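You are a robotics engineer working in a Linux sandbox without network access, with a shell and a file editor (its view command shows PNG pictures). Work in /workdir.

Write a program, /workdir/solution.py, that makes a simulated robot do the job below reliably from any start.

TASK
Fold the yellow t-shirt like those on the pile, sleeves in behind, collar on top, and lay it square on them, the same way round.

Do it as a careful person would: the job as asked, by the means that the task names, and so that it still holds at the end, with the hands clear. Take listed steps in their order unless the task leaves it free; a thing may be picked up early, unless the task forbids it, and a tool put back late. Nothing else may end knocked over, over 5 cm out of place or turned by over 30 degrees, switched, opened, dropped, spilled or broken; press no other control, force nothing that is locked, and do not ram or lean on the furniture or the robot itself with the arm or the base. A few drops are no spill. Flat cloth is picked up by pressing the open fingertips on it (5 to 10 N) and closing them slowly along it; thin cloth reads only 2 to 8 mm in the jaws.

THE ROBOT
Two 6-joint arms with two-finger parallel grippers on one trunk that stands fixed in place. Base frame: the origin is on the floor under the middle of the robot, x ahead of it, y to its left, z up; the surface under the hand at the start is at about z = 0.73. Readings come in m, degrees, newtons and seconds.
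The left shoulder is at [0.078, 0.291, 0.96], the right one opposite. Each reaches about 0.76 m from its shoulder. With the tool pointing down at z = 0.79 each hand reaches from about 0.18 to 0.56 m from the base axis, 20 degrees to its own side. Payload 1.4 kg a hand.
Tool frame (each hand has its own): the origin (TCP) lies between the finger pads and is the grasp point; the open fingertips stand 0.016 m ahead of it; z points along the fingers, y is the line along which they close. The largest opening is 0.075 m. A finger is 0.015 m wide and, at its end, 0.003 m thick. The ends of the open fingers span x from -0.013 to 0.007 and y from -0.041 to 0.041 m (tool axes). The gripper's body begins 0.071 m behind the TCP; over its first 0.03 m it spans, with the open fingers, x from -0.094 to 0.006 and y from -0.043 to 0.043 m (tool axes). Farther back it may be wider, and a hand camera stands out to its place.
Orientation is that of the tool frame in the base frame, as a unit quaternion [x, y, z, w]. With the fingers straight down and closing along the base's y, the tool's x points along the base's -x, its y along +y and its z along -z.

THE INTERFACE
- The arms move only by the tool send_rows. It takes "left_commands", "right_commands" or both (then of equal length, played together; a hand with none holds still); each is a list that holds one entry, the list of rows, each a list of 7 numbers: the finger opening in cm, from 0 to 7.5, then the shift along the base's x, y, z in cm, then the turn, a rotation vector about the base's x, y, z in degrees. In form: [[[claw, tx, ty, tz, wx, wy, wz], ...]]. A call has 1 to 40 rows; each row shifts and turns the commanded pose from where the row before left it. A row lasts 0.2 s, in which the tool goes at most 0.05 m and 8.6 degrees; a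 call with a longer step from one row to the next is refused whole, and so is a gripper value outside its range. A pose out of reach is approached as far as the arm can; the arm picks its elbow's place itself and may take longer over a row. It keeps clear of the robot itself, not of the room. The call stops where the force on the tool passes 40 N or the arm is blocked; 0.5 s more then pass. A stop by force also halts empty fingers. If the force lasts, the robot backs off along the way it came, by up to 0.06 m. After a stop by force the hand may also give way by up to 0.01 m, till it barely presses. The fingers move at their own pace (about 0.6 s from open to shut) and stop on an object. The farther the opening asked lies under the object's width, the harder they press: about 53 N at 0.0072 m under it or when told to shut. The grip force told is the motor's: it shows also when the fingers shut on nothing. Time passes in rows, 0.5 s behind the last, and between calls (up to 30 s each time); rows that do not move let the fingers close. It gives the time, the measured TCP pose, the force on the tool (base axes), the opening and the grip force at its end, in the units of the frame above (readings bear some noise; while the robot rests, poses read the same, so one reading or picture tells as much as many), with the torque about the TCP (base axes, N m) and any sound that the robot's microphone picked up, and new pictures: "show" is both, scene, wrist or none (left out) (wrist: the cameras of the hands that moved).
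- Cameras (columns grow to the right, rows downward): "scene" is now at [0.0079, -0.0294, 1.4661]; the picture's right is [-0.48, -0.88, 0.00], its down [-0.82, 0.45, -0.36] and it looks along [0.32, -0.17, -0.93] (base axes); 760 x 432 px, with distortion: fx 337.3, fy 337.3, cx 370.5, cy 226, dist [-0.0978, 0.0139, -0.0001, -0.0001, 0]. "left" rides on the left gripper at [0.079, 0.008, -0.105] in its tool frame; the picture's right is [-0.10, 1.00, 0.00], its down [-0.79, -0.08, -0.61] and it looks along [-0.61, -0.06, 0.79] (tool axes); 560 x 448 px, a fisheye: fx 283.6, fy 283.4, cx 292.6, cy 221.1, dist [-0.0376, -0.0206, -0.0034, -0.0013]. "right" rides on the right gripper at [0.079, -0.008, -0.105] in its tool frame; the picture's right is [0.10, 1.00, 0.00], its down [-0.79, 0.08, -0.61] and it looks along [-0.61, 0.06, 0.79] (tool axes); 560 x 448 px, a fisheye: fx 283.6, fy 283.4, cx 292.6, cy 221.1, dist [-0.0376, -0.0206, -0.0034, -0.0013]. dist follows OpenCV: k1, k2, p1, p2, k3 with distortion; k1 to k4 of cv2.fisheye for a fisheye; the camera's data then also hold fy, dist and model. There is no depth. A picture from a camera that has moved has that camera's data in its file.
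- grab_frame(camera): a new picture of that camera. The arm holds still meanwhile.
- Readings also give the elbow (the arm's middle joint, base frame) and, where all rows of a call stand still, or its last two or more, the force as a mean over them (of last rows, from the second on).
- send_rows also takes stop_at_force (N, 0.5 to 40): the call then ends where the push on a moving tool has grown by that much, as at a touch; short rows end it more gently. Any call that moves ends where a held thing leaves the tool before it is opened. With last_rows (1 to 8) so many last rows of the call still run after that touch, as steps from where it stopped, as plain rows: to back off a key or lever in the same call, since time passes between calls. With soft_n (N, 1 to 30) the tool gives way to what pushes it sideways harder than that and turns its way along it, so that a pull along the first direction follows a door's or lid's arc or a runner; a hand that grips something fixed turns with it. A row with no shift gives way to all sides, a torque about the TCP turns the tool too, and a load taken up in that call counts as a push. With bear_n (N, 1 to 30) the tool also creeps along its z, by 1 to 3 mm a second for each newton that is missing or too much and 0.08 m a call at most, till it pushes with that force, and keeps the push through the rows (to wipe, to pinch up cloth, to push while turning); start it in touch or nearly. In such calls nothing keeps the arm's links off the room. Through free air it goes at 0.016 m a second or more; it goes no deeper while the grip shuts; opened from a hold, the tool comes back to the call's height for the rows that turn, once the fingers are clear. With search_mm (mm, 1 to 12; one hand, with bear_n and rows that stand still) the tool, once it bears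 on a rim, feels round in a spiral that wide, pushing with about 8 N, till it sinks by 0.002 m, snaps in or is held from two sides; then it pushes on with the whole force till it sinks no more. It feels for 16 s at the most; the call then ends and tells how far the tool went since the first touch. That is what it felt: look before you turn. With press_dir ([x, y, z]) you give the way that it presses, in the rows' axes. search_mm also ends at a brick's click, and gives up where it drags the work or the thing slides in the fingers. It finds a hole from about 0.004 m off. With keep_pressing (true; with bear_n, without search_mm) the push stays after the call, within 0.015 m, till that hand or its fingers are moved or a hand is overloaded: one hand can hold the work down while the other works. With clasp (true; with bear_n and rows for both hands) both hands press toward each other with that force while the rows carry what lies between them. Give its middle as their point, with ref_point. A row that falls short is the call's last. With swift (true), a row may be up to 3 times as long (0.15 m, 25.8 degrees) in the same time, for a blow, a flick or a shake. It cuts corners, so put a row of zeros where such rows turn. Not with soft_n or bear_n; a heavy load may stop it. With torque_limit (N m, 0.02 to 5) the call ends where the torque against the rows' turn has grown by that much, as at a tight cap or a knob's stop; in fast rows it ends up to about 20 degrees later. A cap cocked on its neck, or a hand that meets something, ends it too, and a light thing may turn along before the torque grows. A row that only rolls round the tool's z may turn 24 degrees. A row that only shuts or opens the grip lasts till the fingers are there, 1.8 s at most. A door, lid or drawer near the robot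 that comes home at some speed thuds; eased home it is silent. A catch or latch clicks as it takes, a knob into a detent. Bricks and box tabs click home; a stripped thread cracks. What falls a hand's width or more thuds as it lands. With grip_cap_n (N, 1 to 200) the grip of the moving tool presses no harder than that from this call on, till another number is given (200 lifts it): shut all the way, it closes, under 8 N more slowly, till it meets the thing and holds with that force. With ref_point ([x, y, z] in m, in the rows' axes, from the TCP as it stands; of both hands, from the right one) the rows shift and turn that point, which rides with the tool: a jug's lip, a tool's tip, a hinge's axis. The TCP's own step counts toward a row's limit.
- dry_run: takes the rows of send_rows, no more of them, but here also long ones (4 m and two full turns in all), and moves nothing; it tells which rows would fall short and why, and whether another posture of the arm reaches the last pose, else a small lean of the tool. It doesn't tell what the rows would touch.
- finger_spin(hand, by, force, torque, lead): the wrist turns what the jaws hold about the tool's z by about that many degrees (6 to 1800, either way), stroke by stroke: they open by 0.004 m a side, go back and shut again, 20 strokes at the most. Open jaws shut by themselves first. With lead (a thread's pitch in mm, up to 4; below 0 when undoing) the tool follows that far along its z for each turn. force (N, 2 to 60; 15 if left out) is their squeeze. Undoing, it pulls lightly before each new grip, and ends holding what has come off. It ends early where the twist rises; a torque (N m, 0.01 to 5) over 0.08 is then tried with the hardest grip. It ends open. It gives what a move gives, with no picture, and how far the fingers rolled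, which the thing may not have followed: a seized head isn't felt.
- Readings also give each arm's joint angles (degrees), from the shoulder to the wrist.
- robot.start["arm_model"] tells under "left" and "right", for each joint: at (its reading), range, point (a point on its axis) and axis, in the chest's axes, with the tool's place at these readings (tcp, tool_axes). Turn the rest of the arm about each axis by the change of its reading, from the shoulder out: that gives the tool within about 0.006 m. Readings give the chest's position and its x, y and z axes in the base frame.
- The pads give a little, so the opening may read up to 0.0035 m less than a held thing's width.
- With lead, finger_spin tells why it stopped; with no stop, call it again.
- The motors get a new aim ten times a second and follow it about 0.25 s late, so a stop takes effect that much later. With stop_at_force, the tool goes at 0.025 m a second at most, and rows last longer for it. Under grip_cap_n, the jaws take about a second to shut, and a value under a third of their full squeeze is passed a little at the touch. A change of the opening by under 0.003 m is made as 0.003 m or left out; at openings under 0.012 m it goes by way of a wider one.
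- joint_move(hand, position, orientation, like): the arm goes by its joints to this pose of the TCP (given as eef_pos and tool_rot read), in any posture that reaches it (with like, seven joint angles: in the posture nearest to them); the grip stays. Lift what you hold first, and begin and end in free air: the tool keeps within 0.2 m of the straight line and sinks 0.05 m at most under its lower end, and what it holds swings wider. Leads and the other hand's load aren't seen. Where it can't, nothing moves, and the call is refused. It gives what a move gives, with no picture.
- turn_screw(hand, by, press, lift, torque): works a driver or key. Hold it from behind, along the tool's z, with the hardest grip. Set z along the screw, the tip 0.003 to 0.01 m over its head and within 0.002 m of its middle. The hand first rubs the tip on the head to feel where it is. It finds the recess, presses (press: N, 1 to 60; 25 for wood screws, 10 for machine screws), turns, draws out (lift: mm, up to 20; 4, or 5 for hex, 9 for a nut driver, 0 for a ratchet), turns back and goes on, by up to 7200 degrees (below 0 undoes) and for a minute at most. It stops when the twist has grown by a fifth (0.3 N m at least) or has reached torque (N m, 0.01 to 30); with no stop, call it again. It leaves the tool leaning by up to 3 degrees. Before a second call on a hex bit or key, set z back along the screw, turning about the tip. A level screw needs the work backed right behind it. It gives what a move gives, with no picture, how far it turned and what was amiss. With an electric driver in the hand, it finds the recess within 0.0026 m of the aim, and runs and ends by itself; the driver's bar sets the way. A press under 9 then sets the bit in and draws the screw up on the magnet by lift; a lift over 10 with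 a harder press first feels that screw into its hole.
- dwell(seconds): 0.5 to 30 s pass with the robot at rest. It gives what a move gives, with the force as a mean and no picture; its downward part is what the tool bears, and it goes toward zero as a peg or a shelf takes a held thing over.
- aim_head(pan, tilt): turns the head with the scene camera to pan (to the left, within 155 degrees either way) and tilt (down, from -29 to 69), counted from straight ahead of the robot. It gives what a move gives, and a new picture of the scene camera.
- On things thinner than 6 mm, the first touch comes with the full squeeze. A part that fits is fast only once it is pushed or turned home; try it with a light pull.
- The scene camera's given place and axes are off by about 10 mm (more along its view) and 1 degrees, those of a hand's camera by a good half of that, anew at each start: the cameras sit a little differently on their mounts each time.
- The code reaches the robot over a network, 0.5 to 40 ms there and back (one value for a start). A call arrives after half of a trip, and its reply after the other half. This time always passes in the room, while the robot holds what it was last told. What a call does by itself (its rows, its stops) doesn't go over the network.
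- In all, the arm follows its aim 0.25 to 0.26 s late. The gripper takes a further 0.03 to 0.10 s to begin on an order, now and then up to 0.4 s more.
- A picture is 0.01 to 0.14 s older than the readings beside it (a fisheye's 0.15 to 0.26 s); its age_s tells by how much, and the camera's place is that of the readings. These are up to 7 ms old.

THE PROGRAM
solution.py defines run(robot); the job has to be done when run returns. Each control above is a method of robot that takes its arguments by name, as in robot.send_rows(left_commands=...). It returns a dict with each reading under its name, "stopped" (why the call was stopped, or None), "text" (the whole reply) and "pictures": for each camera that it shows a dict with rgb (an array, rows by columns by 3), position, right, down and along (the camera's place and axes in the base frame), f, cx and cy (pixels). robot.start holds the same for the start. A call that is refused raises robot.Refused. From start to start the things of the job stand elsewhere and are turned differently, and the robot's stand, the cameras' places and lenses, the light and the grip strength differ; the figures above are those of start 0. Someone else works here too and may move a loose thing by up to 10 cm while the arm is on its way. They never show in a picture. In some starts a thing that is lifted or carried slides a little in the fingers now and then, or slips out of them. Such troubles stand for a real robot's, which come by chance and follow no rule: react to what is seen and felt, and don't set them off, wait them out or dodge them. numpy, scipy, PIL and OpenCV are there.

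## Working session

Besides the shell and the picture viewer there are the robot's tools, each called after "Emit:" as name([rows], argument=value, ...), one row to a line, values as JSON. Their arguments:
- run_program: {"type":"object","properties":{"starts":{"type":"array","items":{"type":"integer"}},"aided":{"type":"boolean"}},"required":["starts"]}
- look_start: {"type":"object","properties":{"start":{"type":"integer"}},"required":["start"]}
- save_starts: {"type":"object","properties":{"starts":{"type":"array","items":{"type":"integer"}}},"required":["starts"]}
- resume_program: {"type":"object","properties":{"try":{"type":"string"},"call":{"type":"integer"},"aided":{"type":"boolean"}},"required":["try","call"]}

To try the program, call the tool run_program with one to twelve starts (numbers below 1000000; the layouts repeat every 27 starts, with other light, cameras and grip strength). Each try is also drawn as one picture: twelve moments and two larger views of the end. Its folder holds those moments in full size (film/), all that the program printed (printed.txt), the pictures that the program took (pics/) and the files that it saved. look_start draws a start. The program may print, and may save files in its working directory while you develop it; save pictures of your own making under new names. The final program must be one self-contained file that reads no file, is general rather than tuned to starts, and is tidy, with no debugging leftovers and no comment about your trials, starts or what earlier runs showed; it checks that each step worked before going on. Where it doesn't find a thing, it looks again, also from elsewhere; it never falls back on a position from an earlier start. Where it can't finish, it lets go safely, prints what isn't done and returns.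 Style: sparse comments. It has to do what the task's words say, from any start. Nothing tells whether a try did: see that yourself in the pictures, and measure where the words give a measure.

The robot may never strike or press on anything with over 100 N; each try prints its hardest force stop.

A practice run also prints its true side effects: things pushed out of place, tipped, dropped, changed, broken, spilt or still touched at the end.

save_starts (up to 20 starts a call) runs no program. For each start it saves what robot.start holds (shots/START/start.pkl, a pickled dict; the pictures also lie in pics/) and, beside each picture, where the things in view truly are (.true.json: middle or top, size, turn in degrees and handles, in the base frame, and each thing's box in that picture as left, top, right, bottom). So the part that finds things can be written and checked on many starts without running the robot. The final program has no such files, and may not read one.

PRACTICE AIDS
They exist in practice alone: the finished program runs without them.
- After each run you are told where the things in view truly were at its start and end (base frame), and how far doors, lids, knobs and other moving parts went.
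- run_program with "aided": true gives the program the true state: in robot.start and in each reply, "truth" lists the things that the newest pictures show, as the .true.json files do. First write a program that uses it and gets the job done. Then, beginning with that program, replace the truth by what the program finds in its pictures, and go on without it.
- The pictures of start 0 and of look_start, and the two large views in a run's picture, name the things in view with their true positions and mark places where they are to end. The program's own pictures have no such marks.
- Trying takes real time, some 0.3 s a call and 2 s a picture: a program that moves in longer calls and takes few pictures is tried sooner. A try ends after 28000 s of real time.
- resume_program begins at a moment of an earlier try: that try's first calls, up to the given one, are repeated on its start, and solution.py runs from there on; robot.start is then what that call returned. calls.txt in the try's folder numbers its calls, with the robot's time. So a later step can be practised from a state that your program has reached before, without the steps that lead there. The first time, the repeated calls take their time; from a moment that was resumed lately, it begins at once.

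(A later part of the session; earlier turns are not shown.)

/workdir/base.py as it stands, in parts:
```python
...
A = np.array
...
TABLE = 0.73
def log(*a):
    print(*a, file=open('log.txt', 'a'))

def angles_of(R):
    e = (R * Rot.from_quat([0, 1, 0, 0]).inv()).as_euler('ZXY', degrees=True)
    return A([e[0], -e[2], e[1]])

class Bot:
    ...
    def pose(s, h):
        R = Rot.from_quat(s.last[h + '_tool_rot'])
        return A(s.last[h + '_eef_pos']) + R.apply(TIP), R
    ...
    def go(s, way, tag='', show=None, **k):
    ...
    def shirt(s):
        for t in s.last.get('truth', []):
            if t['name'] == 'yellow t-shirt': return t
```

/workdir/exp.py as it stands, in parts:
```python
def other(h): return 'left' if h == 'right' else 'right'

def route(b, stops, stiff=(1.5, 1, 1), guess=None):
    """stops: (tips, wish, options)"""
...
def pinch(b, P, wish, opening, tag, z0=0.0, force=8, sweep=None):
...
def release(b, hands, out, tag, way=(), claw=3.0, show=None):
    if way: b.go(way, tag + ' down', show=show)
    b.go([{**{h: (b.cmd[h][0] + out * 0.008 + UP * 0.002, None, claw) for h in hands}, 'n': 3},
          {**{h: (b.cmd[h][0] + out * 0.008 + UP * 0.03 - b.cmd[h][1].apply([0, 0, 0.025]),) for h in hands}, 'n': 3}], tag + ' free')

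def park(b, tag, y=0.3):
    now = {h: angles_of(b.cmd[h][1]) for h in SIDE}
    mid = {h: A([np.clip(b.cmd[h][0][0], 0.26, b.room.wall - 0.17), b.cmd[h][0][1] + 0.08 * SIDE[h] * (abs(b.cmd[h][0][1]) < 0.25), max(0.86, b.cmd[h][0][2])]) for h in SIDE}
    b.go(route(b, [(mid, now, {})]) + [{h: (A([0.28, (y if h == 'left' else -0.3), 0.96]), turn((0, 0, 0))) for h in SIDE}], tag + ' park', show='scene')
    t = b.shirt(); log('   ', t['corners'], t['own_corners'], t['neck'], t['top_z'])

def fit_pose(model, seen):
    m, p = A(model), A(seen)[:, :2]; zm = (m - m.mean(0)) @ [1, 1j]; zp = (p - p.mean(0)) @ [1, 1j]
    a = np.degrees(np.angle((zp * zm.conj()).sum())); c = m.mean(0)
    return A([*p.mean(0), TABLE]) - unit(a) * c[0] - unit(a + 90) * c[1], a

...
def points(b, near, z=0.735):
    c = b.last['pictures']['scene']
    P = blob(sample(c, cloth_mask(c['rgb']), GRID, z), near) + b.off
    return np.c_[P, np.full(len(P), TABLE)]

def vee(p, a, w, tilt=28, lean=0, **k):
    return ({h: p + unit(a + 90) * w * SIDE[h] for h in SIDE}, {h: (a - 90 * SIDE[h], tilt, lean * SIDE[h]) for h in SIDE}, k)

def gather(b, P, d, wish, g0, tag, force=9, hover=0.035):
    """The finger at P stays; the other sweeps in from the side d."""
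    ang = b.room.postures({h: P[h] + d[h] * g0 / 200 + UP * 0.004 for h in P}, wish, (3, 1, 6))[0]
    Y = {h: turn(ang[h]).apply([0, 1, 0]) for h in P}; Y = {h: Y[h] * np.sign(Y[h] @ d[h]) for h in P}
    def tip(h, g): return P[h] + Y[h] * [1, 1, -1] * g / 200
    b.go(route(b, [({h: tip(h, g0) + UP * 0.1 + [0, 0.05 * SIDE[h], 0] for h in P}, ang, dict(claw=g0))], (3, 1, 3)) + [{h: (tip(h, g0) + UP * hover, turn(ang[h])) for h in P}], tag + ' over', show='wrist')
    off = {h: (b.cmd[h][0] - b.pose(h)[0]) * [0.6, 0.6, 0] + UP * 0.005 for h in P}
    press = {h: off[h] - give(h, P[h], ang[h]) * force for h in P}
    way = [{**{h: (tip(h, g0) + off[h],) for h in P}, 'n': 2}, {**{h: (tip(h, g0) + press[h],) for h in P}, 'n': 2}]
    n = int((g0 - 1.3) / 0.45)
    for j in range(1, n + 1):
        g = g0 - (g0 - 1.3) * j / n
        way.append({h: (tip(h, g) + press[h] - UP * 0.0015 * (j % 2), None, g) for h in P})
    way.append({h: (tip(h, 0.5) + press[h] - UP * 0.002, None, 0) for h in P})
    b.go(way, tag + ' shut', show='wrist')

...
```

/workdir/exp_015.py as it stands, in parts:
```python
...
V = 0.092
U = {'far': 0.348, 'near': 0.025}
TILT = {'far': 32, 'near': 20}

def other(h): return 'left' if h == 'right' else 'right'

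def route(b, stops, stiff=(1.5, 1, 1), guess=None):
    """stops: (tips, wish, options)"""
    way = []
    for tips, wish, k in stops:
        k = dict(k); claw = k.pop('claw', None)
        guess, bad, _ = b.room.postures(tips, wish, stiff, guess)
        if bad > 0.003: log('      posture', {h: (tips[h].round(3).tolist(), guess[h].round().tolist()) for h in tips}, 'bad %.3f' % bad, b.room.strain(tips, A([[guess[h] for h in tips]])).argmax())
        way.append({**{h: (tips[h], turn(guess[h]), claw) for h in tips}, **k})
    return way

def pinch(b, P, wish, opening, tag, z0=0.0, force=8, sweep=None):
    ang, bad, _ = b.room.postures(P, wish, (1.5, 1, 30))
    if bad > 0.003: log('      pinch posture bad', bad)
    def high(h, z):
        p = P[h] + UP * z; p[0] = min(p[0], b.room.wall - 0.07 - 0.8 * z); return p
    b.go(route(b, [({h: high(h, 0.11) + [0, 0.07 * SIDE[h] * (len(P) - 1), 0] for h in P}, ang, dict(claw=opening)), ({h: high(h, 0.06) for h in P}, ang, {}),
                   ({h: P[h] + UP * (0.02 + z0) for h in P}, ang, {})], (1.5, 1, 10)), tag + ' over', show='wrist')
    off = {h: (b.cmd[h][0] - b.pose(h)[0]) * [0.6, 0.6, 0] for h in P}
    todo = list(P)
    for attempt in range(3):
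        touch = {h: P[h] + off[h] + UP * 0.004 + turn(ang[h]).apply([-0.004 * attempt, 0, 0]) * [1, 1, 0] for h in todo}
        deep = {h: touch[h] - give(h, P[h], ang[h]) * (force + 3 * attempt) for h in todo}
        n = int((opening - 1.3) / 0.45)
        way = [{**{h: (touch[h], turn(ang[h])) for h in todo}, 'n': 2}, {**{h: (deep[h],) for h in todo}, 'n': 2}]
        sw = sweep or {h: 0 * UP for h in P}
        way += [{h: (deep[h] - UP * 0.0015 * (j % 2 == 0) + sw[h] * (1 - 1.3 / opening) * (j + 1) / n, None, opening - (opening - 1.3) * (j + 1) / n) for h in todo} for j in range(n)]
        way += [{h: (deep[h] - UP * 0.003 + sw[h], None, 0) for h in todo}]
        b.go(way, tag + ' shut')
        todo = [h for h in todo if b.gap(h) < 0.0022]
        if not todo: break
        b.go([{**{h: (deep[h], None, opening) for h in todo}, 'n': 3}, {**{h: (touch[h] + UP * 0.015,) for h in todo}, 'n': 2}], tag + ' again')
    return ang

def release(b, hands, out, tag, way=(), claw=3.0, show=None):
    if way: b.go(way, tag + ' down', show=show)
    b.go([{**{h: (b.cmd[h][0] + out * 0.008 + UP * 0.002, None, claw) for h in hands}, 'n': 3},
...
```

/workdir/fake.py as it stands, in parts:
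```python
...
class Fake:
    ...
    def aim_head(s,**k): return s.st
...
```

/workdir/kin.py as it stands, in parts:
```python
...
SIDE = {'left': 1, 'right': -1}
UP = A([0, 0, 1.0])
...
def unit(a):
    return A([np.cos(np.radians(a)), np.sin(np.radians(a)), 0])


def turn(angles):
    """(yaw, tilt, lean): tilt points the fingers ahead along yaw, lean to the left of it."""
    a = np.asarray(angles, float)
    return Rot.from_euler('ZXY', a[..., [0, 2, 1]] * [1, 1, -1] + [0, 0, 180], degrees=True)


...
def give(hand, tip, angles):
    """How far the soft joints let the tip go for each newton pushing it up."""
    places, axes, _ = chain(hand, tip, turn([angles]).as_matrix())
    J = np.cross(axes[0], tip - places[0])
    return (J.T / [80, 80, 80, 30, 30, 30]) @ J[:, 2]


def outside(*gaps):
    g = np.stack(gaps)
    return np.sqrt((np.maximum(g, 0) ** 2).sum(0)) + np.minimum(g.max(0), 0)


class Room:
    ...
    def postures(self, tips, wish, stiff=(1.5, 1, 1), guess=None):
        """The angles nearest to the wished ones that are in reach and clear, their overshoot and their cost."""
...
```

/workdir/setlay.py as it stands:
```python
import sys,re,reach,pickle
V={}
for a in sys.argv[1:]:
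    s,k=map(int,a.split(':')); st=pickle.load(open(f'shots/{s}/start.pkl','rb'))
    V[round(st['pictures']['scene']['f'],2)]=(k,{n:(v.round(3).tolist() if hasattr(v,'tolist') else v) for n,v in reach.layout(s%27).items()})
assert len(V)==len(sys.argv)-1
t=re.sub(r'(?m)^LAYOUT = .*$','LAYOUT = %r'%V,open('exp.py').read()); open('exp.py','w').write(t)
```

View /workdir/v/a.png

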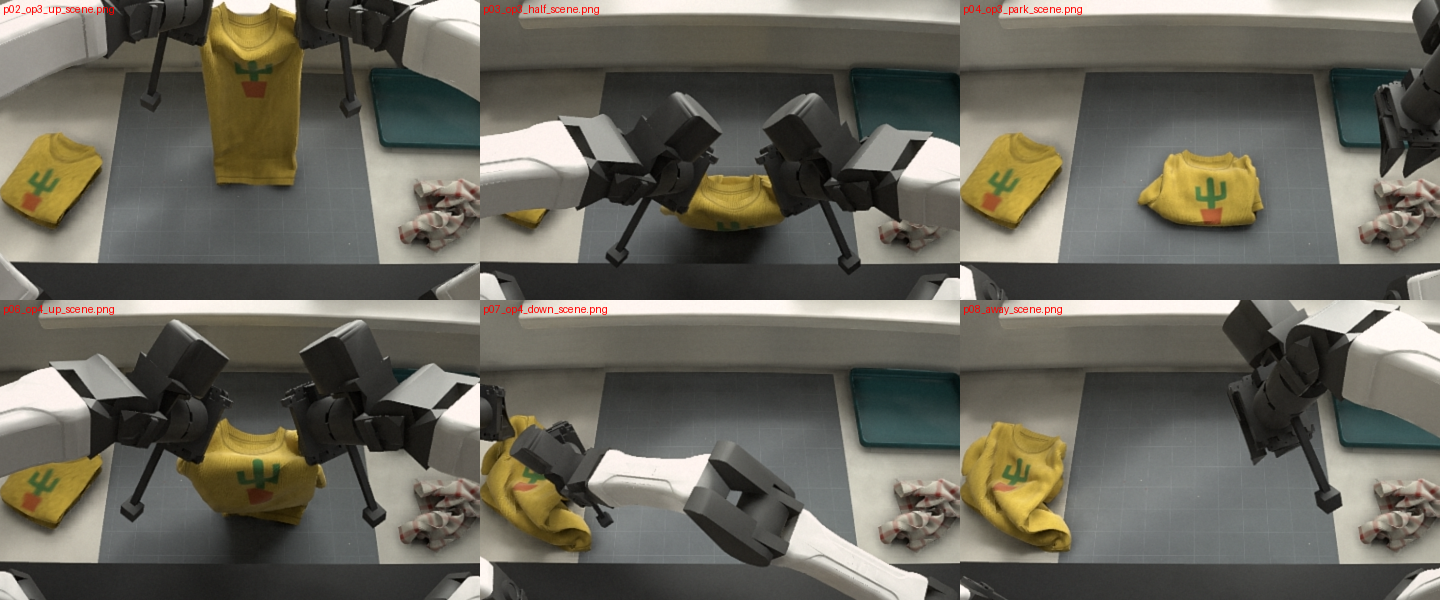

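```bash
cd /workdir && cp exp.py exp_017.py && python3 - <<'E'
t=open('exp.py').read()
head=t[:t.index('def gather')]
new='''U = {'far': 0.348, 'near': 0.025}
V = {'far': 0.092, 'near': 0.083}
TILT = {'far': 32, 'near': -5}

def set_grips(b, H, a, s):
    x = (H + unit(a + 90) * s * 0.09)[0]; c = unit(a)[0]
    U['near'] = float(np.clip((0.236 - x) / c, 0.025, 0.06)); U['far'] = float(np.clip((b.room.wall - 0.085 - x) / c, 0.32, 0.348))

def line(H, a, far, s, v, z, slack=0.0):
    role = {far: 'far', other(far): 'near'}
    tips = {h: H + unit(a) * (U[r] + (slack if r == 'far' else -slack)) + unit(a + 90) * s * (V[r] + v) + UP * z for h, r in role.items()}
    return tips, {h: (a, TILT[r], 0) for h, r in role.items()}

def line_cost(b, H, a, far, s, start=None):
    c = 0
    for (H_, a_, v, z, st) in [(*(start or (H, a)), 0, 0, (1.5, 1, 30)), (H, a, -0.14, 0.145, (1.5, 0.5, 0.5)), (H, a, 0, 0.012, (1.5, 1, 1))]:
        c += b.room.postures(*line(H_, a_, far, s, v, z), st)[2]
    return c

def plan(b, H, a):
    best = []; M = H + unit(a) * 0.19
    for s in (1, -1):
        for y in (-0.08, -0.05, -0.02, 0.01, 0.04, 0.07):
            shift = y - M[1]
            if shift * s < 0.015 or shift * s > 0.2: continue
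            for da in {0, -np.clip(a, -6, 6)}:
                a1 = a + da; H1 = M + A([np.clip(0.405 - M[0], 0, 0.25 * abs(shift)), shift, 0]) - unit(a1) * 0.19
                if shift * s < 0.015 + 0.17 * np.radians(abs(da)): continue
                set_grips(b, H, a, s); c1, f1 = min((line_cost(b, H1, a1, f, s, (H, a)), f) for f in SIDE)
                set_grips(b, H1, a1, -s); c2, f2 = min((line_cost(b, H1, a1, f, -s), f) for f in SIDE)
                C, ap = b.room.pile; edge = min(((C + unit(ap) * i + unit(ap + 90) * -0.095) - H1) @ unit(a1 + 90) for i in (-0.105, 0.105))
                best.append((c1 + c2 + 1000 * abs(shift) + 5 * abs(da) + 1e5 * max(0, 0.15 - edge), s, y, a1, f1, f2, H1))
    best.sort(key=lambda t: t[0]); log('plan', [(int(t[0]), *t[1:3], int(t[3]), *t[4:6]) for t in best[:3]])
    return best[0][1:]

def side(b, H0, a0, H, a, s, far, tag, top):
    set_grips(b, H0, a0, s)
    pinch(b, *line(H0, a0, far, s, 0, 0), 4.0, tag)
    p0 = line(H0, a0, far, s, 0, 0, 0.002)[0]
    tips, wish = line(H, a, far, s, -top, top, 0.002)
    def at(v, z, **k): return (*line(H, a, far, s, v, z, 0.002), k)
    def rise(f, **k): return ({h: p0[h] + (tips[h] - p0[h]) * [f ** 1.3, f ** 1.3, f] for h in p0}, wish, k)
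    way = route(b, [rise(0.2, n=3), rise(0.45, step=0.025), rise(0.7, step=0.025), rise(1, step=0.025),
                    at(-top + 0.012, top - 0.004, step=0.015), at(-top + 0.035, top - 0.022, step=0.02), at(-0.075, 0.085, step=0.02), at(-0.035, 0.045, step=0.02), at(-0.008, 0.02, step=0.015), at(0, 0.012, step=0.015)])
    b.go(way[:4], tag + ' up')
    release(b, SIDE, unit(a + 90) * s, tag, way[4:]); park(b, tag)

def strip(b):
    t = b.shirt(); o = t['own_corners']
    H0, a0 = fit_pose([(0, 0.1505), (0, -0.1505), (0.385, 0)], [o[0], o[1], t['neck']])
    b.off = np.zeros(2); P = points(b, H0 + unit(a0) * 0.2) - H0; u, v = P @ unit(a0), P @ unit(a0 + 90)
    b.off = (unit(a0) * (0.397 - np.percentile(u, 99.9)) - unit(a0 + 90) * (v.max() + v.min()) / 2)[:2]; log('off', b.off)
    s, y, a, f1, f2, H = plan(b, H0, a0)
    side(b, H0, a0, H, a, s, f1, 'op1', 0.15)
    t = b.shirt(); o = t['own_corners']
    H, a = fit_pose([(0, -s * 0.1505), (0.305, -s * 0.23), (0.385, 0)], [o[(1 + s) // 2], o[2 if s > 0 else 3], t['neck']])
    side(b, H, a, H, a, -s, f2, 'op2', 0.145)
    return a

def measure(b, a, rows, z=0.745):
    """Neck-based frame; middle and width of the cloth at these distances from the neck."""
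    N = A([*b.shirt()['neck'][:2], TABLE]); P = points(b, N - unit(a) * 0.1, z) - N
    u, v = P @ unit(a), P @ unit(a + 90); out = []
    for r in rows:
        w = v[abs(u + r) < 0.01]
        out.append((N - unit(a) * r + unit(a + 90) * (w.max() + w.min()) / 2, w.max() - w.min()) if len(w) else (N - unit(a) * r, 0))
    log('measure', [round(o[1], 3) for o in out], round(-u.min(), 3))
    return out

def tuck(b, G, a, w, lift, run, tag):
    e = unit(a); run = min(run, (G[0] - 0.222 - abs(w * e[1])) / e[0])
    pinch(b, *vee(G, a, w)[:2], 4.0, tag)
    def at(u, z, **k): return vee(G + e * u + UP * z, a, w, **k)
    way = route(b, [at(0, 0.03, n=3), at(0.005, lift, step=0.02), at(-0.02, lift - 0.01, step=0.015), at(-run + 0.03, 0.05, step=0.02), at(-run, 0.02, step=0.015)])
    b.go(way[:2], tag + ' up', show='both')
    release(b, SIDE, -e, tag, way[2:]); park(b, tag, 0.35)

def halve(b, a, k):
    (G1, w1), (G2, w2), (G3, w3) = measure(b, a, [0.295 if k != 3 else 0.27, 0.19, 0.05])
    d = G3 - G1; a = np.degrees(np.arctan2(d[1], d[0]))
    if k == 4:
        for u in np.arange(-0.15, 0.15, 0.025):
            P, wish, _ = vee(G2 + unit(a) * u, a, w2 / 2 - 0.008); ang = b.room.postures(P, wish)[0]
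            b.go([{h: (P[h] + UP * 0.035, turn(ang[h]), 1.0) for h in P}, {**{h: (P[h] - give(h, P[h], ang[h]) * 8,) for h in P}, 'n': 3}, {**{h: (P[h] + UP * 0.035,) for h in P}, 'n': 2}], 'press')
        park(b, 'press', 0.35)
    if k in (2, 3):
        tuck(b, G1, a, w1 / 2 - 0.022, *[(0.105, 0.08), (0.13, 0.105)][k - 2], 'op3a')
        (G2, w2), = measure(b, a, [0.185])
    tuck(b, G2, a, min(w2 / 2 - 0.022, 0.07), *[(0.15, 0.15), (0.12, 0.185), (0.115, 0.11), (0.09, 0.085), (0.215, 0.19), (0.08, 0.12)][k], 'op3')
    return a

def gather(b, E, out, wish, tag, depth=0.035, margin=0.018, force=4):
    """One finger comes down depth inside the edge points E, the other sweeps in from outside."""
    g0 = (depth + margin) * 100
    def tip(h, g): return E[h] + out[h] * (g / 200 - depth)
    ang = b.room.postures({h: tip(h, g0) + UP * 0.004 for h in E}, wish, (3, 1, 30))[0]
    b.go(route(b, [({h: tip(h, g0) + UP * 0.11 + [0, 0.05 * SIDE[h], 0] for h in E}, ang, dict(claw=g0))], (3, 1, 3)) + [{h: (tip(h, g0) + UP * 0.045, turn(ang[h])) for h in E}], tag + ' over', show='wrist')
    off = {h: (b.cmd[h][0] - b.pose(h)[0]) * [0.6, 0.6, 0] + UP * 0.004 for h in E}
    press = {h: off[h] - give(h, E[h], ang[h]) * force for h in E}
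    way = [{**{h: (tip(h, g0) + off[h],) for h in E}, 'n': 3}, {**{h: (tip(h, g0) + press[h],) for h in E}, 'n': 2}]
    b.go(way, tag + ' press', show='wrist'); way = []
    n = int((g0 - 1.5) / 0.5)
    for j in range(1, n + 1):
        g = g0 - (g0 - 1.5) * j / n
        way.append({h: (tip(h, g) + press[h], None, g) for h in E})
    way.append({h: (tip(h, 0.6) + press[h], None, 0) for h in E})
    if not b.go(way, tag + ' shut', show='wrist'): b.go([{h: (b.cmd[h][0], None, 0) for h in E}], tag + ' shut2')

def stack(b, a, k):
    (G, w), = measure(b, a, [0.045 if k == 0 else 0.025]); e, n = unit(a), unit(a + 90)
    if k == 0:
        gather(b, {h: G + n * SIDE[h] * w / 2 for h in SIDE}, {h: n * SIDE[h] for h in SIDE}, {h: (a, 15, 0) for h in SIDE}, 'op4', 0.032)
        w = w / 2 - 0.029; back = 0.057
        def two(p, aa, tilt, **kk): return ({h: p + unit(aa + 90) * w * SIDE[h] for h in SIDE}, {h: (aa, tilt, 0) for h in SIDE}, kk)
    else:
        w = min(w / 2 - 0.016, 0.075); G = G + e * 0.015
        gather(b, {h: G + n * SIDE[h] * w for h in SIDE}, {h: e for h in SIDE}, vee(G, a, w)[1], 'op4', 0.04, 0.016)
        G = G - e * 0.037; back = 0.059
        def two(p, aa, tilt, **kk): return vee(p, aa, w, 33, **kk)
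    C, ap = b.room.pile; e2 = unit(ap); S = (1, 0.5, 0.5); end = 0.1 - back; L = 0.2 - back
    d = (C + e2 * end - unit(ap + 90) * w - A([0.06, -0.3, 0])) * [1, 1, 0]; short = d * max(0, 1 - 0.725 / np.linalg.norm(d)); log('short', short)
    def on(u, z, tilt, **kk): return two(C - short + e2 * u + UP * (0.041 + z), ap, tilt, **kk)
    top = G - e * 0.08 + UP * (L + 0.075); there = C - short - e2 * 0.085 + UP * (L + 0.075)
    b.go(route(b, [two(G + UP * 0.04 - e * 0.008, a, 20, n=3), two(G - e * 0.06 + UP * 0.13, a, 40, step=0.025), two(top, a, 55, step=0.025)], S), 'op4 up', show='both')
    b.go(route(b, [two(top + (there - top) * f, a + (ap - a) * f, 55, step=0.025) for f in (0.33, 0.66, 1)] + [on(-0.085, L + 0.025, 55, n=2), on(-0.08, L - 0.005, 55, step=0.015), on(-0.04, L - 0.035, 45, step=0.02), on(end - 0.03, 0.06, 30, step=0.02), on(end, 0.022, 20, step=0.015)], S), 'op4 down', show='both')
    def free(hands):
        out = {h: unit(ap + 90) * SIDE[h] if k == 0 else e2 for h in hands}
        b.go([{**{h: (b.cmd[h][0] + out[h] * 0.022 - UP * 0.008, None, 5.0) for h in hands}, 'n': 4}, {**{h: (b.cmd[h][0] + out[h] * 0.03 + UP * 0.045,) for h in hands}, 'n': 3}], 'op4 free')
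    if short.any():
        free(['right'])
        b.go([{'right': (b.cmd['right'][0] + A([-0.05, -0.2, 0.06]),)}], 'op4 short', show='scene')
        b.go([{'left': (b.cmd['left'][0] + short,), 'step': 0.012}], 'op4 drag')
        free(['left'])
    else: free(SIDE)
    b.go(route(b, [({h: b.cmd[h][0] + UP * 0.05 + [-0.02, 0, 0] for h in SIDE}, {h: angles_of(b.cmd[h][1]) for h in SIDE}, {})]) + [{'right': (A([0.3, -0.15, 0.96]), turn((20, 20, 0))), 'left': (A([0.33, 0.3, 0.98]), turn((0, 0, 0)))}], 'back')
    b.go([{'right': (A([0.3, -0.35, 0.96]), turn((0, 0, 0))), 'left': (A([0.26, 0.0, 0.98]), turn((-50, 0, 0)))}], 'away', show='scene')
    t = b.shirt(); log('   ', t['corners'], t['own_corners'], t['neck'], t['top_z'])

LAYOUT = {}
def run(robot):
    b = Bot(robot); k, L = LAYOUT[round(robot.start['pictures']['scene']['f'], 2)]
    b.room = Room(L['wall'], L['left'], (A([*L['C'], TABLE]), L['ap']))
    robot.aim_head(pan=0, tilt=69)
    b.go([{h: (A([0.28, 0.35 * SIDE[h], 0.96]), turn((0, 0, 0))) for h in SIDE}], 'start', show='scene')
    stack(b, halve(b, strip(b), k % 10), k // 10)
'''
open('exp.py','w').write(head+new)
E
python3 setlay.py 10:0 3:2 19:3 8:12 16:1 7:11 20:10 5:4 9:2 18:13 14:0 21:5 && cat base.py kin.py see.py exp.py > solution.py && python3 fake.py 10 3 19 8 16 7 20 5 9 18 14 21
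```

```text
10 | cpu 19.7 | plan [(638, 1, 0.01, -1, 'right', 'right'), (664, 1, 0.01, 0, 'right', 'right'), (729, 1, 0.04, -1, 'right', 'right')]
3 | cpu 22.6 | plan [(578, 1, -0.02, 0, 'left', 'right'), (581, 1, -0.02, 1, 'left', 'right'), (739, 1, 0.01, 0, 'right', 'right')] |       pinch posture bad 0.04673991014979963
19 | cpu 26.3 | plan [(557, 1, 0.04, 2, 'left', 'left'), (657, -1, -0.02, 2, 'left', 'left'), (699, -1, -0.02, 0, 'right', 'left')] |       pinch posture bad 0.046740349972221054
8 | cpu 26.2 | plan [(526, -1, -0.02, 1, 'left', 'left'), (539, -1, 0.01, 1, 'left', 'left'), (577, -1, -0.02, 0, 'left', 'right')] |       pinch posture bad 0.04673985828731167
16 | cpu 17.5 | plan [(213, -1, -0.08, -3, 'right', 'right'), (239, 1, 0.01, 0, 'left', 'right'), (259, -1, -0.08, 0, 'right', 'right')]
7 | cpu 20.6 | plan [(312, 1, -0.02, 0, 'left', 'right'), (357, 1, 0.01, 0, 'left', 'right'), (482, 1, 0.04, 0, 'left', 'right')]
20 | cpu 20.9 | plan [(462, 1, -0.02, -4, 'right', 'right'), (523, 1, 0.01, -4, 'right', 'right'), (538, -1, -0.08, -4, 'right', 'right')]
5 | cpu 22.1 | plan [(349, 1, -0.05, 0, 'right', 'right'), (372, 1, -0.02, 2, 'right', 'right'), (372, 1, -0.02, 0, 'right', 'right')]
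9 | cpu 26.7 | plan [(213, 1, -0.05, 2, 'left', 'right'), (333, 1, -0.02, 2, 'left', 'right'), (353, 1, -0.05, 8, 'left', 'right')] |       pinch posture bad 0.053803616394953485
18 | cpu 23.3 | plan [(171, 1, 0.01, 1, 'left', 'right'), (205, 1, 0.04, 1, 'left', 'right'), (213, 1, 0.04, 0, 'left', 'right')] |       pinch posture bad 0.04673964304787165
14 | cpu 21.7 | plan [(261, 1, -0.02, 0, 'left', 'right'), (264, 1, -0.02, 1, 'left', 'right'), (278, 1, 0.01, 0, 'left', 'right')]
21 | cpu 24.9 | plan [(432, 1, -0.05, -11, 'right', 'right'), (542, 1, -0.05, -5, 'right', 'right'), (590, 1, -0.08, -11, 'right', 'right')] |       posture {'right': ([0.556, -0.066, 0.76], [-11.0, 36.0, -4.0]), 'left': ([0.235, -0.013, 0.76], [-11.0, -3.0, 0.0])} bad 0.006 7
```

Emit:
run_program(starts=[10,3,19,8,16,7,20,5,9,18,14,21], aided=true)

```text
start 10: the program ran to its end; ended at 90 s after 33 calls; force stops 2, the hardest at 44 N; side effects: none; picture: runs/018_start10/film.png
truly, at the start (base frame, m): yellow t-shirt middle [0.411, -0.02, 0.732], its own corners (two of the hem, then the upper outer ends) [[0.209, 0.135, 0.732], [0.202, -0.166, 0.732], [0.506, -0.253, 0.733], [0.517, 0.208, 0.733]], the middle of its top edge [0.591, -0.024, 0.732], 100% lying open; checked towel middle [0.256, -0.441, 0.752], its own corners [[0.225, -0.335, 0.731], [0.184, -0.404, 0.731], [0.321, -0.559, 0.731], [0.336, -0.385, 0.737]], 22% lying open; folded yellow t-shirt middle [0.394, 0.407, 0.76], turned -96.0 degrees; folded yellow t-shirt middle [0.388, 0.412, 0.74], turned -99.0 degrees; teal tray middle [0.522, -0.46, 0.742], turned -90.0 degrees
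truly, at the end (base frame, m): yellow t-shirt middle [0.327, 0.254, 0.756], its own corners (two of the hem, then the upper outer ends) [[0.248, 0.14, 0.731], [0.298, 0.09, 0.747], [0.327, 0.25, 0.759], [0.425, 0.312, 0.731]], the middle of its top edge [0.412, 0.319, 0.772], 24% lying open; checked towel middle [0.256, -0.441, 0.752], its own corners [[0.225, -0.335, 0.731], [0.184, -0.404, 0.731], [0.321, -0.559, 0.731], [0.336, -0.385, 0.737]], 22% lying open; teal tray middle [0.522, -0.46, 0.742], turned -90.0 degrees; four-pot paint set middle [0.282, -0.7, 0.75], turned -90.0 degrees

start 3: the program ran to its end; ended at 84 s after 34 calls; force stops 0; side effects: none; picture: runs/018_start3/film.png
truly, at the start (base frame, m): yellow t-shirt middle [0.403, -0.061, 0.732], its own corners (two of the hem, then the upper outer ends) [[0.194, 0.084, 0.732], [0.202, -0.217, 0.732], [0.51, -0.288, 0.733], [0.497, 0.172, 0.733]], the middle of its top edge [0.583, -0.056, 0.732], 100% lying open; folded yellow t-shirt middle [0.376, 0.347, 0.76], turned -85.0 degrees; checked towel middle [0.256, -0.441, 0.752], its own corners [[0.225, -0.335, 0.731], [0.184, -0.404, 0.731], [0.321, -0.559, 0.731], [0.336, -0.385, 0.737]], 22% lying open; folded yellow t-shirt middle [0.37, 0.352, 0.74], turned -88.0 degrees; teal tray middle [0.522, -0.46, 0.742], turned -90.0 degrees
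truly, at the end (base frame, m): yellow t-shirt middle [0.301, 0.213, 0.757], its own corners (two of the hem, then the upper outer ends) [[0.143, 0.259, 0.734], [0.34, 0.044, 0.736], [0.339, 0.061, 0.739], [0.344, 0.338, 0.778]], the middle of its top edge [0.359, 0.257, 0.747], 38% lying open; folded yellow t-shirt middle [0.376, 0.347, 0.76], turned -85.0 degrees; folded yellow t-shirt middle [0.37, 0.352, 0.74], turned -88.0 degrees

start 19: the program ran to its end; ended at 97 s after 37 calls; force stops 0; side effects: none; picture: runs/018_start19/film.png
truly, at the start (base frame, m): yellow t-shirt middle [0.409, 0.01, 0.732], its own corners (two of the hem, then the upper outer ends) [[0.198, 0.152, 0.732], [0.21, -0.149, 0.732], [0.519, -0.216, 0.733], [0.501, 0.244, 0.733]], the middle of its top edge [0.589, 0.017, 0.732], 100% lying open; checked towel middle [0.256, -0.441, 0.752], its own corners [[0.225, -0.335, 0.731], [0.184, -0.404, 0.731], [0.321, -0.559, 0.731], [0.336, -0.385, 0.737]], 22% lying open; folded yellow t-shirt middle [0.468, 0.353, 0.76], turned -84.0 degrees; folded yellow t-shirt middle [0.462, 0.359, 0.74], turned -86.0 degrees
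truly, at the end (base frame, m): yellow t-shirt middle [0.367, 0.009, 0.74], its own corners (two of the hem, then the upper outer ends) [[0.198, 0.018, 0.732], [0.206, -0.032, 0.731], [0.384, -0.143, 0.731], [0.372, 0.16, 0.731]], the middle of its top edge [0.559, 0.01, 0.735], 57% lying open; checked towel middle [0.256, -0.441, 0.752], its own corners [[0.225, -0.335, 0.731], [0.184, -0.404, 0.731], [0.321, -0.559, 0.731], [0.336, -0.385, 0.737]], 22% lying open; teal tray middle [0.522, -0.46, 0.742], turned -90.0 degrees; four-pot paint set middle [0.282, -0.7, 0.75], turned -90.0 degrees

start 8: the program ran to its end; ended at 105 s after 38 calls; force stops 3, the hardest at 52 N; side effects: none; picture: runs/018_start8/film.png
truly, at the start (base frame, m): yellow t-shirt middle [0.425, 0.026, 0.732], its own corners (two of the hem, then the upper outer ends) [[0.216, 0.171, 0.732], [0.224, -0.13, 0.732], [0.532, -0.201, 0.733], [0.519, 0.259, 0.733]], the middle of its top edge [0.605, 0.031, 0.732], 100% lying open; folded yellow t-shirt middle [0.388, 0.383, 0.76], turned -67.0 degrees; folded yellow t-shirt middle [0.38, 0.389, 0.74], turned -70.0 degrees; checked towel middle [0.256, -0.441, 0.752], its own corners [[0.225, -0.335, 0.731], [0.184, -0.404, 0.731], [0.321, -0.559, 0.731], [0.336, -0.385, 0.737]], 22% lying open; teal tray middle [0.522, -0.46, 0.742], turned -90.0 degrees
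truly, at the end (base frame, m): yellow t-shirt middle [0.425, 0.026, 0.732], its own corners (two of the hem, then the upper outer ends) [[0.216, 0.171, 0.732], [0.224, -0.13, 0.732], [0.532, -0.201, 0.733], [0.519, 0.259, 0.732]], the middle of its top edge [0.605, 0.031, 0.732], 100% lying open; checked towel middle [0.256, -0.441, 0.752], its own corners [[0.225, -0.335, 0.731], [0.184, -0.404, 0.731], [0.321, -0.559, 0.731], [0.336, -0.385, 0.737]], 22% lying open; teal tray middle [0.522, -0.46, 0.742], turned -90.0 degrees; four-pot paint set middle [0.282, -0.7, 0.75], turned -90.0 degrees

start 16: the program ran to its end; ended at 89 s after 29 calls; force stops 2, the hardest at 43 N; side effects: none; picture: runs/018_start16/film.png
truly, at the start (base frame, m): yellow t-shirt middle [0.466, -0.034, 0.732], its own corners (two of the hem, then the upper outer ends) [[0.271, 0.129, 0.732], [0.251, -0.171, 0.732], [0.551, -0.271, 0.733], [0.582, 0.188, 0.733]], the middle of its top edge [0.646, -0.047, 0.732], 100% lying open; folded yellow t-shirt middle [0.321, 0.321, 0.76], turned -82.0 degrees; folded yellow t-shirt middle [0.314, 0.328, 0.74], turned -85.0 degrees; checked towel middle [0.306, -0.491, 0.752], its own corners [[0.275, -0.385, 0.731], [0.234, -0.454, 0.731], [0.371, -0.609, 0.731], [0.386, -0.435, 0.737]], 22% lying open
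truly, at the end (base frame, m): yellow t-shirt middle [0.467, -0.076, 0.737], its own corners (two of the hem, then the upper outer ends) [[0.264, 0.006, 0.732], [0.274, -0.111, 0.731], [0.573, -0.064, 0.731], [0.546, -0.07, 0.735]], the middle of its top edge [0.64, -0.077, 0.732], 58% lying open; checked towel middle [0.306, -0.491, 0.752], its own corners [[0.275, -0.385, 0.731], [0.234, -0.454, 0.731], [0.371, -0.609, 0.731], [0.386, -0.435, 0.737]], 22% lying open; folded yellow t-shirt middle [0.321, 0.321, 0.76], turned -82.0 degrees; teal tray middle [0.572, -0.51, 0.742], turned -90.0 degrees; folded yellow t-shirt middle [0.314, 0.328, 0.74], turned -85.0 degrees

start 7: the program ran to its end; ended at 101 s after 28 calls; force stops 1, the hardest at 40 N; side effects: none; picture: runs/018_start7/film.png
truly, at the start (base frame, m): yellow t-shirt middle [0.492, -0.072, 0.732], its own corners (two of the hem, then the upper outer ends) [[0.271, 0.054, 0.732], [0.306, -0.245, 0.732], [0.619, -0.289, 0.733], [0.565, 0.169, 0.733]], the middle of its top edge [0.671, -0.051, 0.732], 100% lying open; checked towel middle [0.356, -0.492, 0.752], its own corners [[0.325, -0.385, 0.731], [0.284, -0.454, 0.731], [0.421, -0.609, 0.731], [0.436, -0.435, 0.737]], 22% lying open; folded yellow t-shirt middle [0.512, 0.317, 0.76], turned -104.0 degrees; folded yellow t-shirt middle [0.505, 0.323, 0.74], turned -107.0 degrees
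truly, at the end (base frame, m): yellow t-shirt middle [0.452, 0.317, 0.766], its own corners (two of the hem, then the upper outer ends) [[0.318, 0.272, 0.731], [0.361, 0.191, 0.731], [0.522, 0.328, 0.784], [0.518, 0.408, 0.76]], the middle of its top edge [0.572, 0.299, 0.772], 48% lying open; checked towel middle [0.356, -0.492, 0.752], its own corners [[0.325, -0.385, 0.731], [0.284, -0.454, 0.731], [0.421, -0.609, 0.731], [0.436, -0.435, 0.737]], 22% lying open; folded yellow t-shirt middle [0.512, 0.317, 0.76], turned -104.0 degrees; folded yellow t-shirt middle [0.505, 0.323, 0.74], turned -107.0 degrees
truly, parts that move: door lever turns from 0 (shut) to 40 (open) degrees: -0 at the start, -0 to -0 on the way, -0 at the end

start 20: the program ran to its end; ended at 85 s after 29 calls; force stops 3, the hardest at 60 N; side effects: none; picture: runs/018_start20/film.png
truly, at the start (base frame, m): yellow t-shirt middle [0.406, -0.05, 0.732], its own corners (two of the hem, then the upper outer ends) [[0.213, 0.116, 0.732], [0.19, -0.184, 0.732], [0.489, -0.287, 0.733], [0.524, 0.172, 0.733]], the middle of its top edge [0.585, -0.063, 0.732], 100% lying open; folded yellow t-shirt middle [0.316, 0.335, 0.76], turned -79.0 degrees; folded yellow t-shirt middle [0.309, 0.341, 0.74], turned -81.0 degrees; checked towel middle [0.256, -0.491, 0.752], its own corners [[0.225, -0.385, 0.731], [0.184, -0.454, 0.731], [0.321, -0.609, 0.731], [0.336, -0.435, 0.737]], 22% lying open
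truly, at the end (base frame, m): yellow t-shirt middle [0.414, -0.05, 0.735], its own corners (two of the hem, then the upper outer ends) [[0.218, 0.02, 0.732], [0.2, -0.15, 0.736], [0.497, -0.259, 0.732], [0.521, 0.018, 0.731]], the middle of its top edge [0.592, -0.04, 0.739], 76% lying open; checked towel middle [0.256, -0.491, 0.752], its own corners [[0.225, -0.385, 0.731], [0.184, -0.454, 0.731], [0.321, -0.609, 0.731], [0.336, -0.435, 0.737]], 22% lying open; teal tray middle [0.522, -0.51, 0.742], turned -90.0 degrees; folded yellow t-shirt middle [0.316, 0.335, 0.76], turned -79.0 degrees; folded yellow t-shirt middle [0.309, 0.341, 0.74], turned -81.0 degrees

start 5: the program ran to its end; ended at 134 s after 43 calls; force stops 2, the hardest at 40 N; side effects: none; picture: runs/018_start5/film.png
truly, at the start (base frame, m): yellow t-shirt middle [0.382, -0.122, 0.732], its own corners (two of the hem, then the upper outer ends) [[0.17, 0.019, 0.732], [0.184, -0.282, 0.732], [0.493, -0.347, 0.733], [0.472, 0.113, 0.733]], the middle of its top edge [0.562, -0.113, 0.732], 100% lying open; folded yellow t-shirt middle [0.356, 0.284, 0.76], turned -103.0 degrees; folded yellow t-shirt middle [0.349, 0.29, 0.74], turned -106.0 degrees; checked towel middle [0.307, -0.541, 0.752], its own corners [[0.275, -0.435, 0.731], [0.234, -0.504, 0.731], [0.371, -0.658, 0.731], [0.386, -0.485, 0.737]], 22% lying open
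truly, at the end (base frame, m): yellow t-shirt middle [0.3, 0.267, 0.765], its own corners (two of the hem, then the upper outer ends) [[0.357, 0.197, 0.772], [0.157, 0.14, 0.728], [0.35, 0.203, 0.779], [0.36, 0.373, 0.765]], the middle of its top edge [0.438, 0.276, 0.773], 49% lying open; checked towel middle [0.307, -0.541, 0.752], its own corners [[0.275, -0.435, 0.731], [0.234, -0.504, 0.731], [0.371, -0.658, 0.731], [0.386, -0.485, 0.737]], 22% lying open; folded yellow t-shirt middle [0.356, 0.284, 0.76], turned -103.0 degrees; folded yellow t-shirt middle [0.349, 0.29, 0.74], turned -106.0 degrees; teal tray middle [0.572, -0.56, 0.742], turned -90.0 degrees
truly, parts that move: door lever turns from 0 (shut) to 40 (open) degrees: -0 at the start, -0 to -0 on the way, -0 at the end

start 9: the program ran to its end; ended at 121 s after 39 calls; force stops 0; side effects: none; picture: runs/018_start9/film.png
truly, at the start (base frame, m): yellow t-shirt middle [0.455, -0.098, 0.732], its own corners (two of the hem, then the upper outer ends) [[0.229, 0.019, 0.732], [0.275, -0.279, 0.732], [0.59, -0.31, 0.733], [0.519, 0.145, 0.733]], the middle of its top edge [0.633, -0.071, 0.732], 100% lying open; folded yellow t-shirt middle [0.529, 0.25, 0.76], turned -74.0 degrees; folded yellow t-shirt middle [0.521, 0.256, 0.74], turned -77.0 degrees; checked towel middle [0.306, -0.541, 0.752], its own corners [[0.275, -0.435, 0.731], [0.234, -0.504, 0.731], [0.371, -0.659, 0.731], [0.386, -0.485, 0.737]], 22% lying open
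truly, at the end (base frame, m): yellow t-shirt middle [0.464, 0.211, 0.767], its own corners (two of the hem, then the upper outer ends) [[0.319, 0.132, 0.732], [0.356, 0.09, 0.731], [0.56, 0.205, 0.772], [0.51, 0.297, 0.772]], the middle of its top edge [0.609, 0.261, 0.772], 50% lying open; checked towel middle [0.306, -0.541, 0.752], its own corners [[0.275, -0.435, 0.731], [0.234, -0.504, 0.731], [0.371, -0.659, 0.731], [0.386, -0.485, 0.737]], 22% lying open; teal tray middle [0.572, -0.56, 0.742], turned -90.0 degrees; folded yellow t-shirt middle [0.529, 0.25, 0.76], turned -74.0 degrees; folded yellow t-shirt middle [0.521, 0.256, 0.74], turned -77.0 degrees
truly, parts that move: door lever turns from 0 (shut) to 40 (open) degrees: -0 at the start, -0 to -0 on the way, -0 at the end

start 18: the program ran to its end; ended at 112 s after 36 calls; force stops 0; side effects: none; picture: runs/018_start18/film.png
truly, at the start (base frame, m): yellow t-shirt middle [0.462, -0.008, 0.732], its own corners (two of the hem, then the upper outer ends) [[0.252, 0.137, 0.732], [0.261, -0.164, 0.732], [0.569, -0.235, 0.733], [0.556, 0.225, 0.733]], the middle of its top edge [0.642, -0.003, 0.732], 100% lying open; folded yellow t-shirt middle [0.346, 0.38, 0.76], turned -74.0 degrees; folded yellow t-shirt middle [0.339, 0.387, 0.74], turned -77.0 degrees; checked towel middle [0.307, -0.441, 0.752], its own corners [[0.275, -0.335, 0.731], [0.234, -0.404, 0.731], [0.371, -0.558, 0.731], [0.386, -0.385, 0.737]], 22% lying open
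truly, at the end (base frame, m): yellow t-shirt middle [0.32, 0.212, 0.753], its own corners (two of the hem, then the upper outer ends) [[0.307, 0.112, 0.731], [0.426, 0.143, 0.745], [0.403, 0.264, 0.731], [0.38, 0.142, 0.734]], the middle of its top edge [0.343, 0.344, 0.772], 37% lying open; checked towel middle [0.307, -0.441, 0.752], its own corners [[0.275, -0.335, 0.731], [0.234, -0.404, 0.731], [0.371, -0.558, 0.731], [0.386, -0.385, 0.737]], 22% lying open; teal tray middle [0.572, -0.46, 0.742], turned -90.0 degrees; four-pot paint set middle [0.332, -0.7, 0.75], turned -90.0 degrees; folded yellow t-shirt middle [0.346, 0.38, 0.76], turned -74.0 degrees

start 14: the program ran to its end; ended at 97 s after 28 calls; force stops 0; side effects: none; picture: runs/018_start14/film.png
truly, at the start (base frame, m): yellow t-shirt middle [0.385, -0.056, 0.732], its own corners (two of the hem, then the upper outer ends) [[0.176, 0.089, 0.732], [0.184, -0.212, 0.732], [0.492, -0.284, 0.733], [0.48, 0.177, 0.733]], the middle of its top edge [0.565, -0.051, 0.732], 100% lying open; checked towel middle [0.306, -0.441, 0.752], its own corners [[0.275, -0.335, 0.731], [0.234, -0.404, 0.731], [0.371, -0.559, 0.731], [0.386, -0.385, 0.737]], 22% lying open; folded yellow t-shirt middle [0.381, 0.391, 0.76], turned -115.0 degrees; folded yellow t-shirt middle [0.373, 0.398, 0.74], turned -118.0 degrees; teal tray middle [0.572, -0.46, 0.742], turned -90.0 degrees
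truly, at the end (base frame, m): yellow t-shirt middle [0.299, 0.284, 0.76], its own corners (two of the hem, then the upper outer ends) [[0.297, 0.273, 0.731], [0.277, 0.228, 0.731], [0.348, 0.212, 0.732], [0.369, 0.372, 0.786]], the middle of its top edge [0.357, 0.296, 0.757], 27% lying open; checked towel middle [0.306, -0.441, 0.752], its own corners [[0.275, -0.335, 0.731], [0.234, -0.404, 0.731], [0.371, -0.559, 0.731], [0.386, -0.385, 0.737]], 22% lying open; teal tray middle [0.572, -0.46, 0.742], turned -90.0 degrees; four-pot paint set middle [0.332, -0.7, 0.75], turned -90.0 degrees

start 21: the program ran to its end; ended at 97 s after 28 calls; force stops 0; side effects: none; picture: runs/018_start21/film.png
truly, at the start (base frame, m): yellow t-shirt middle [0.4, -0.119, 0.732], its own corners (two of the hem, then the upper outer ends) [[0.227, 0.068, 0.732], [0.17, -0.228, 0.733], [0.455, -0.364, 0.733], [0.543, 0.088, 0.733]], the middle of its top edge [0.576, -0.154, 0.732], 100% lying open; folded yellow t-shirt middle [0.376, 0.265, 0.76], turned -63.0 degrees; folded yellow t-shirt middle [0.367, 0.268, 0.74], turned -66.0 degrees; checked towel middle [0.256, -0.541, 0.752], its own corners [[0.225, -0.435, 0.731], [0.184, -0.504, 0.731], [0.321, -0.659, 0.731], [0.336, -0.485, 0.737]], 22% lying open
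truly, at the end (base frame, m): yellow t-shirt middle [0.329, 0.199, 0.76], its own corners (two of the hem, then the upper outer ends) [[0.191, 0.124, 0.731], [0.237, 0.071, 0.732], [0.383, 0.176, 0.772], [0.344, 0.378, 0.731]], the middle of its top edge [0.452, 0.238, 0.772], 54% lying open; checked towel middle [0.256, -0.541, 0.752], its own corners [[0.225, -0.435, 0.731], [0.184, -0.504, 0.731], [0.321, -0.659, 0.731], [0.336, -0.485, 0.737]], 22% lying open; folded yellow t-shirt middle [0.381, 0.25, 0.76], turned -68.0 degrees; teal tray middle [0.522, -0.56, 0.742], turned -90.0 degrees
truly, parts that move: door lever turns from 0 (shut) to 40 (open) degrees: -0 at the start, -0 to -0 on the way, -0 at the end
```

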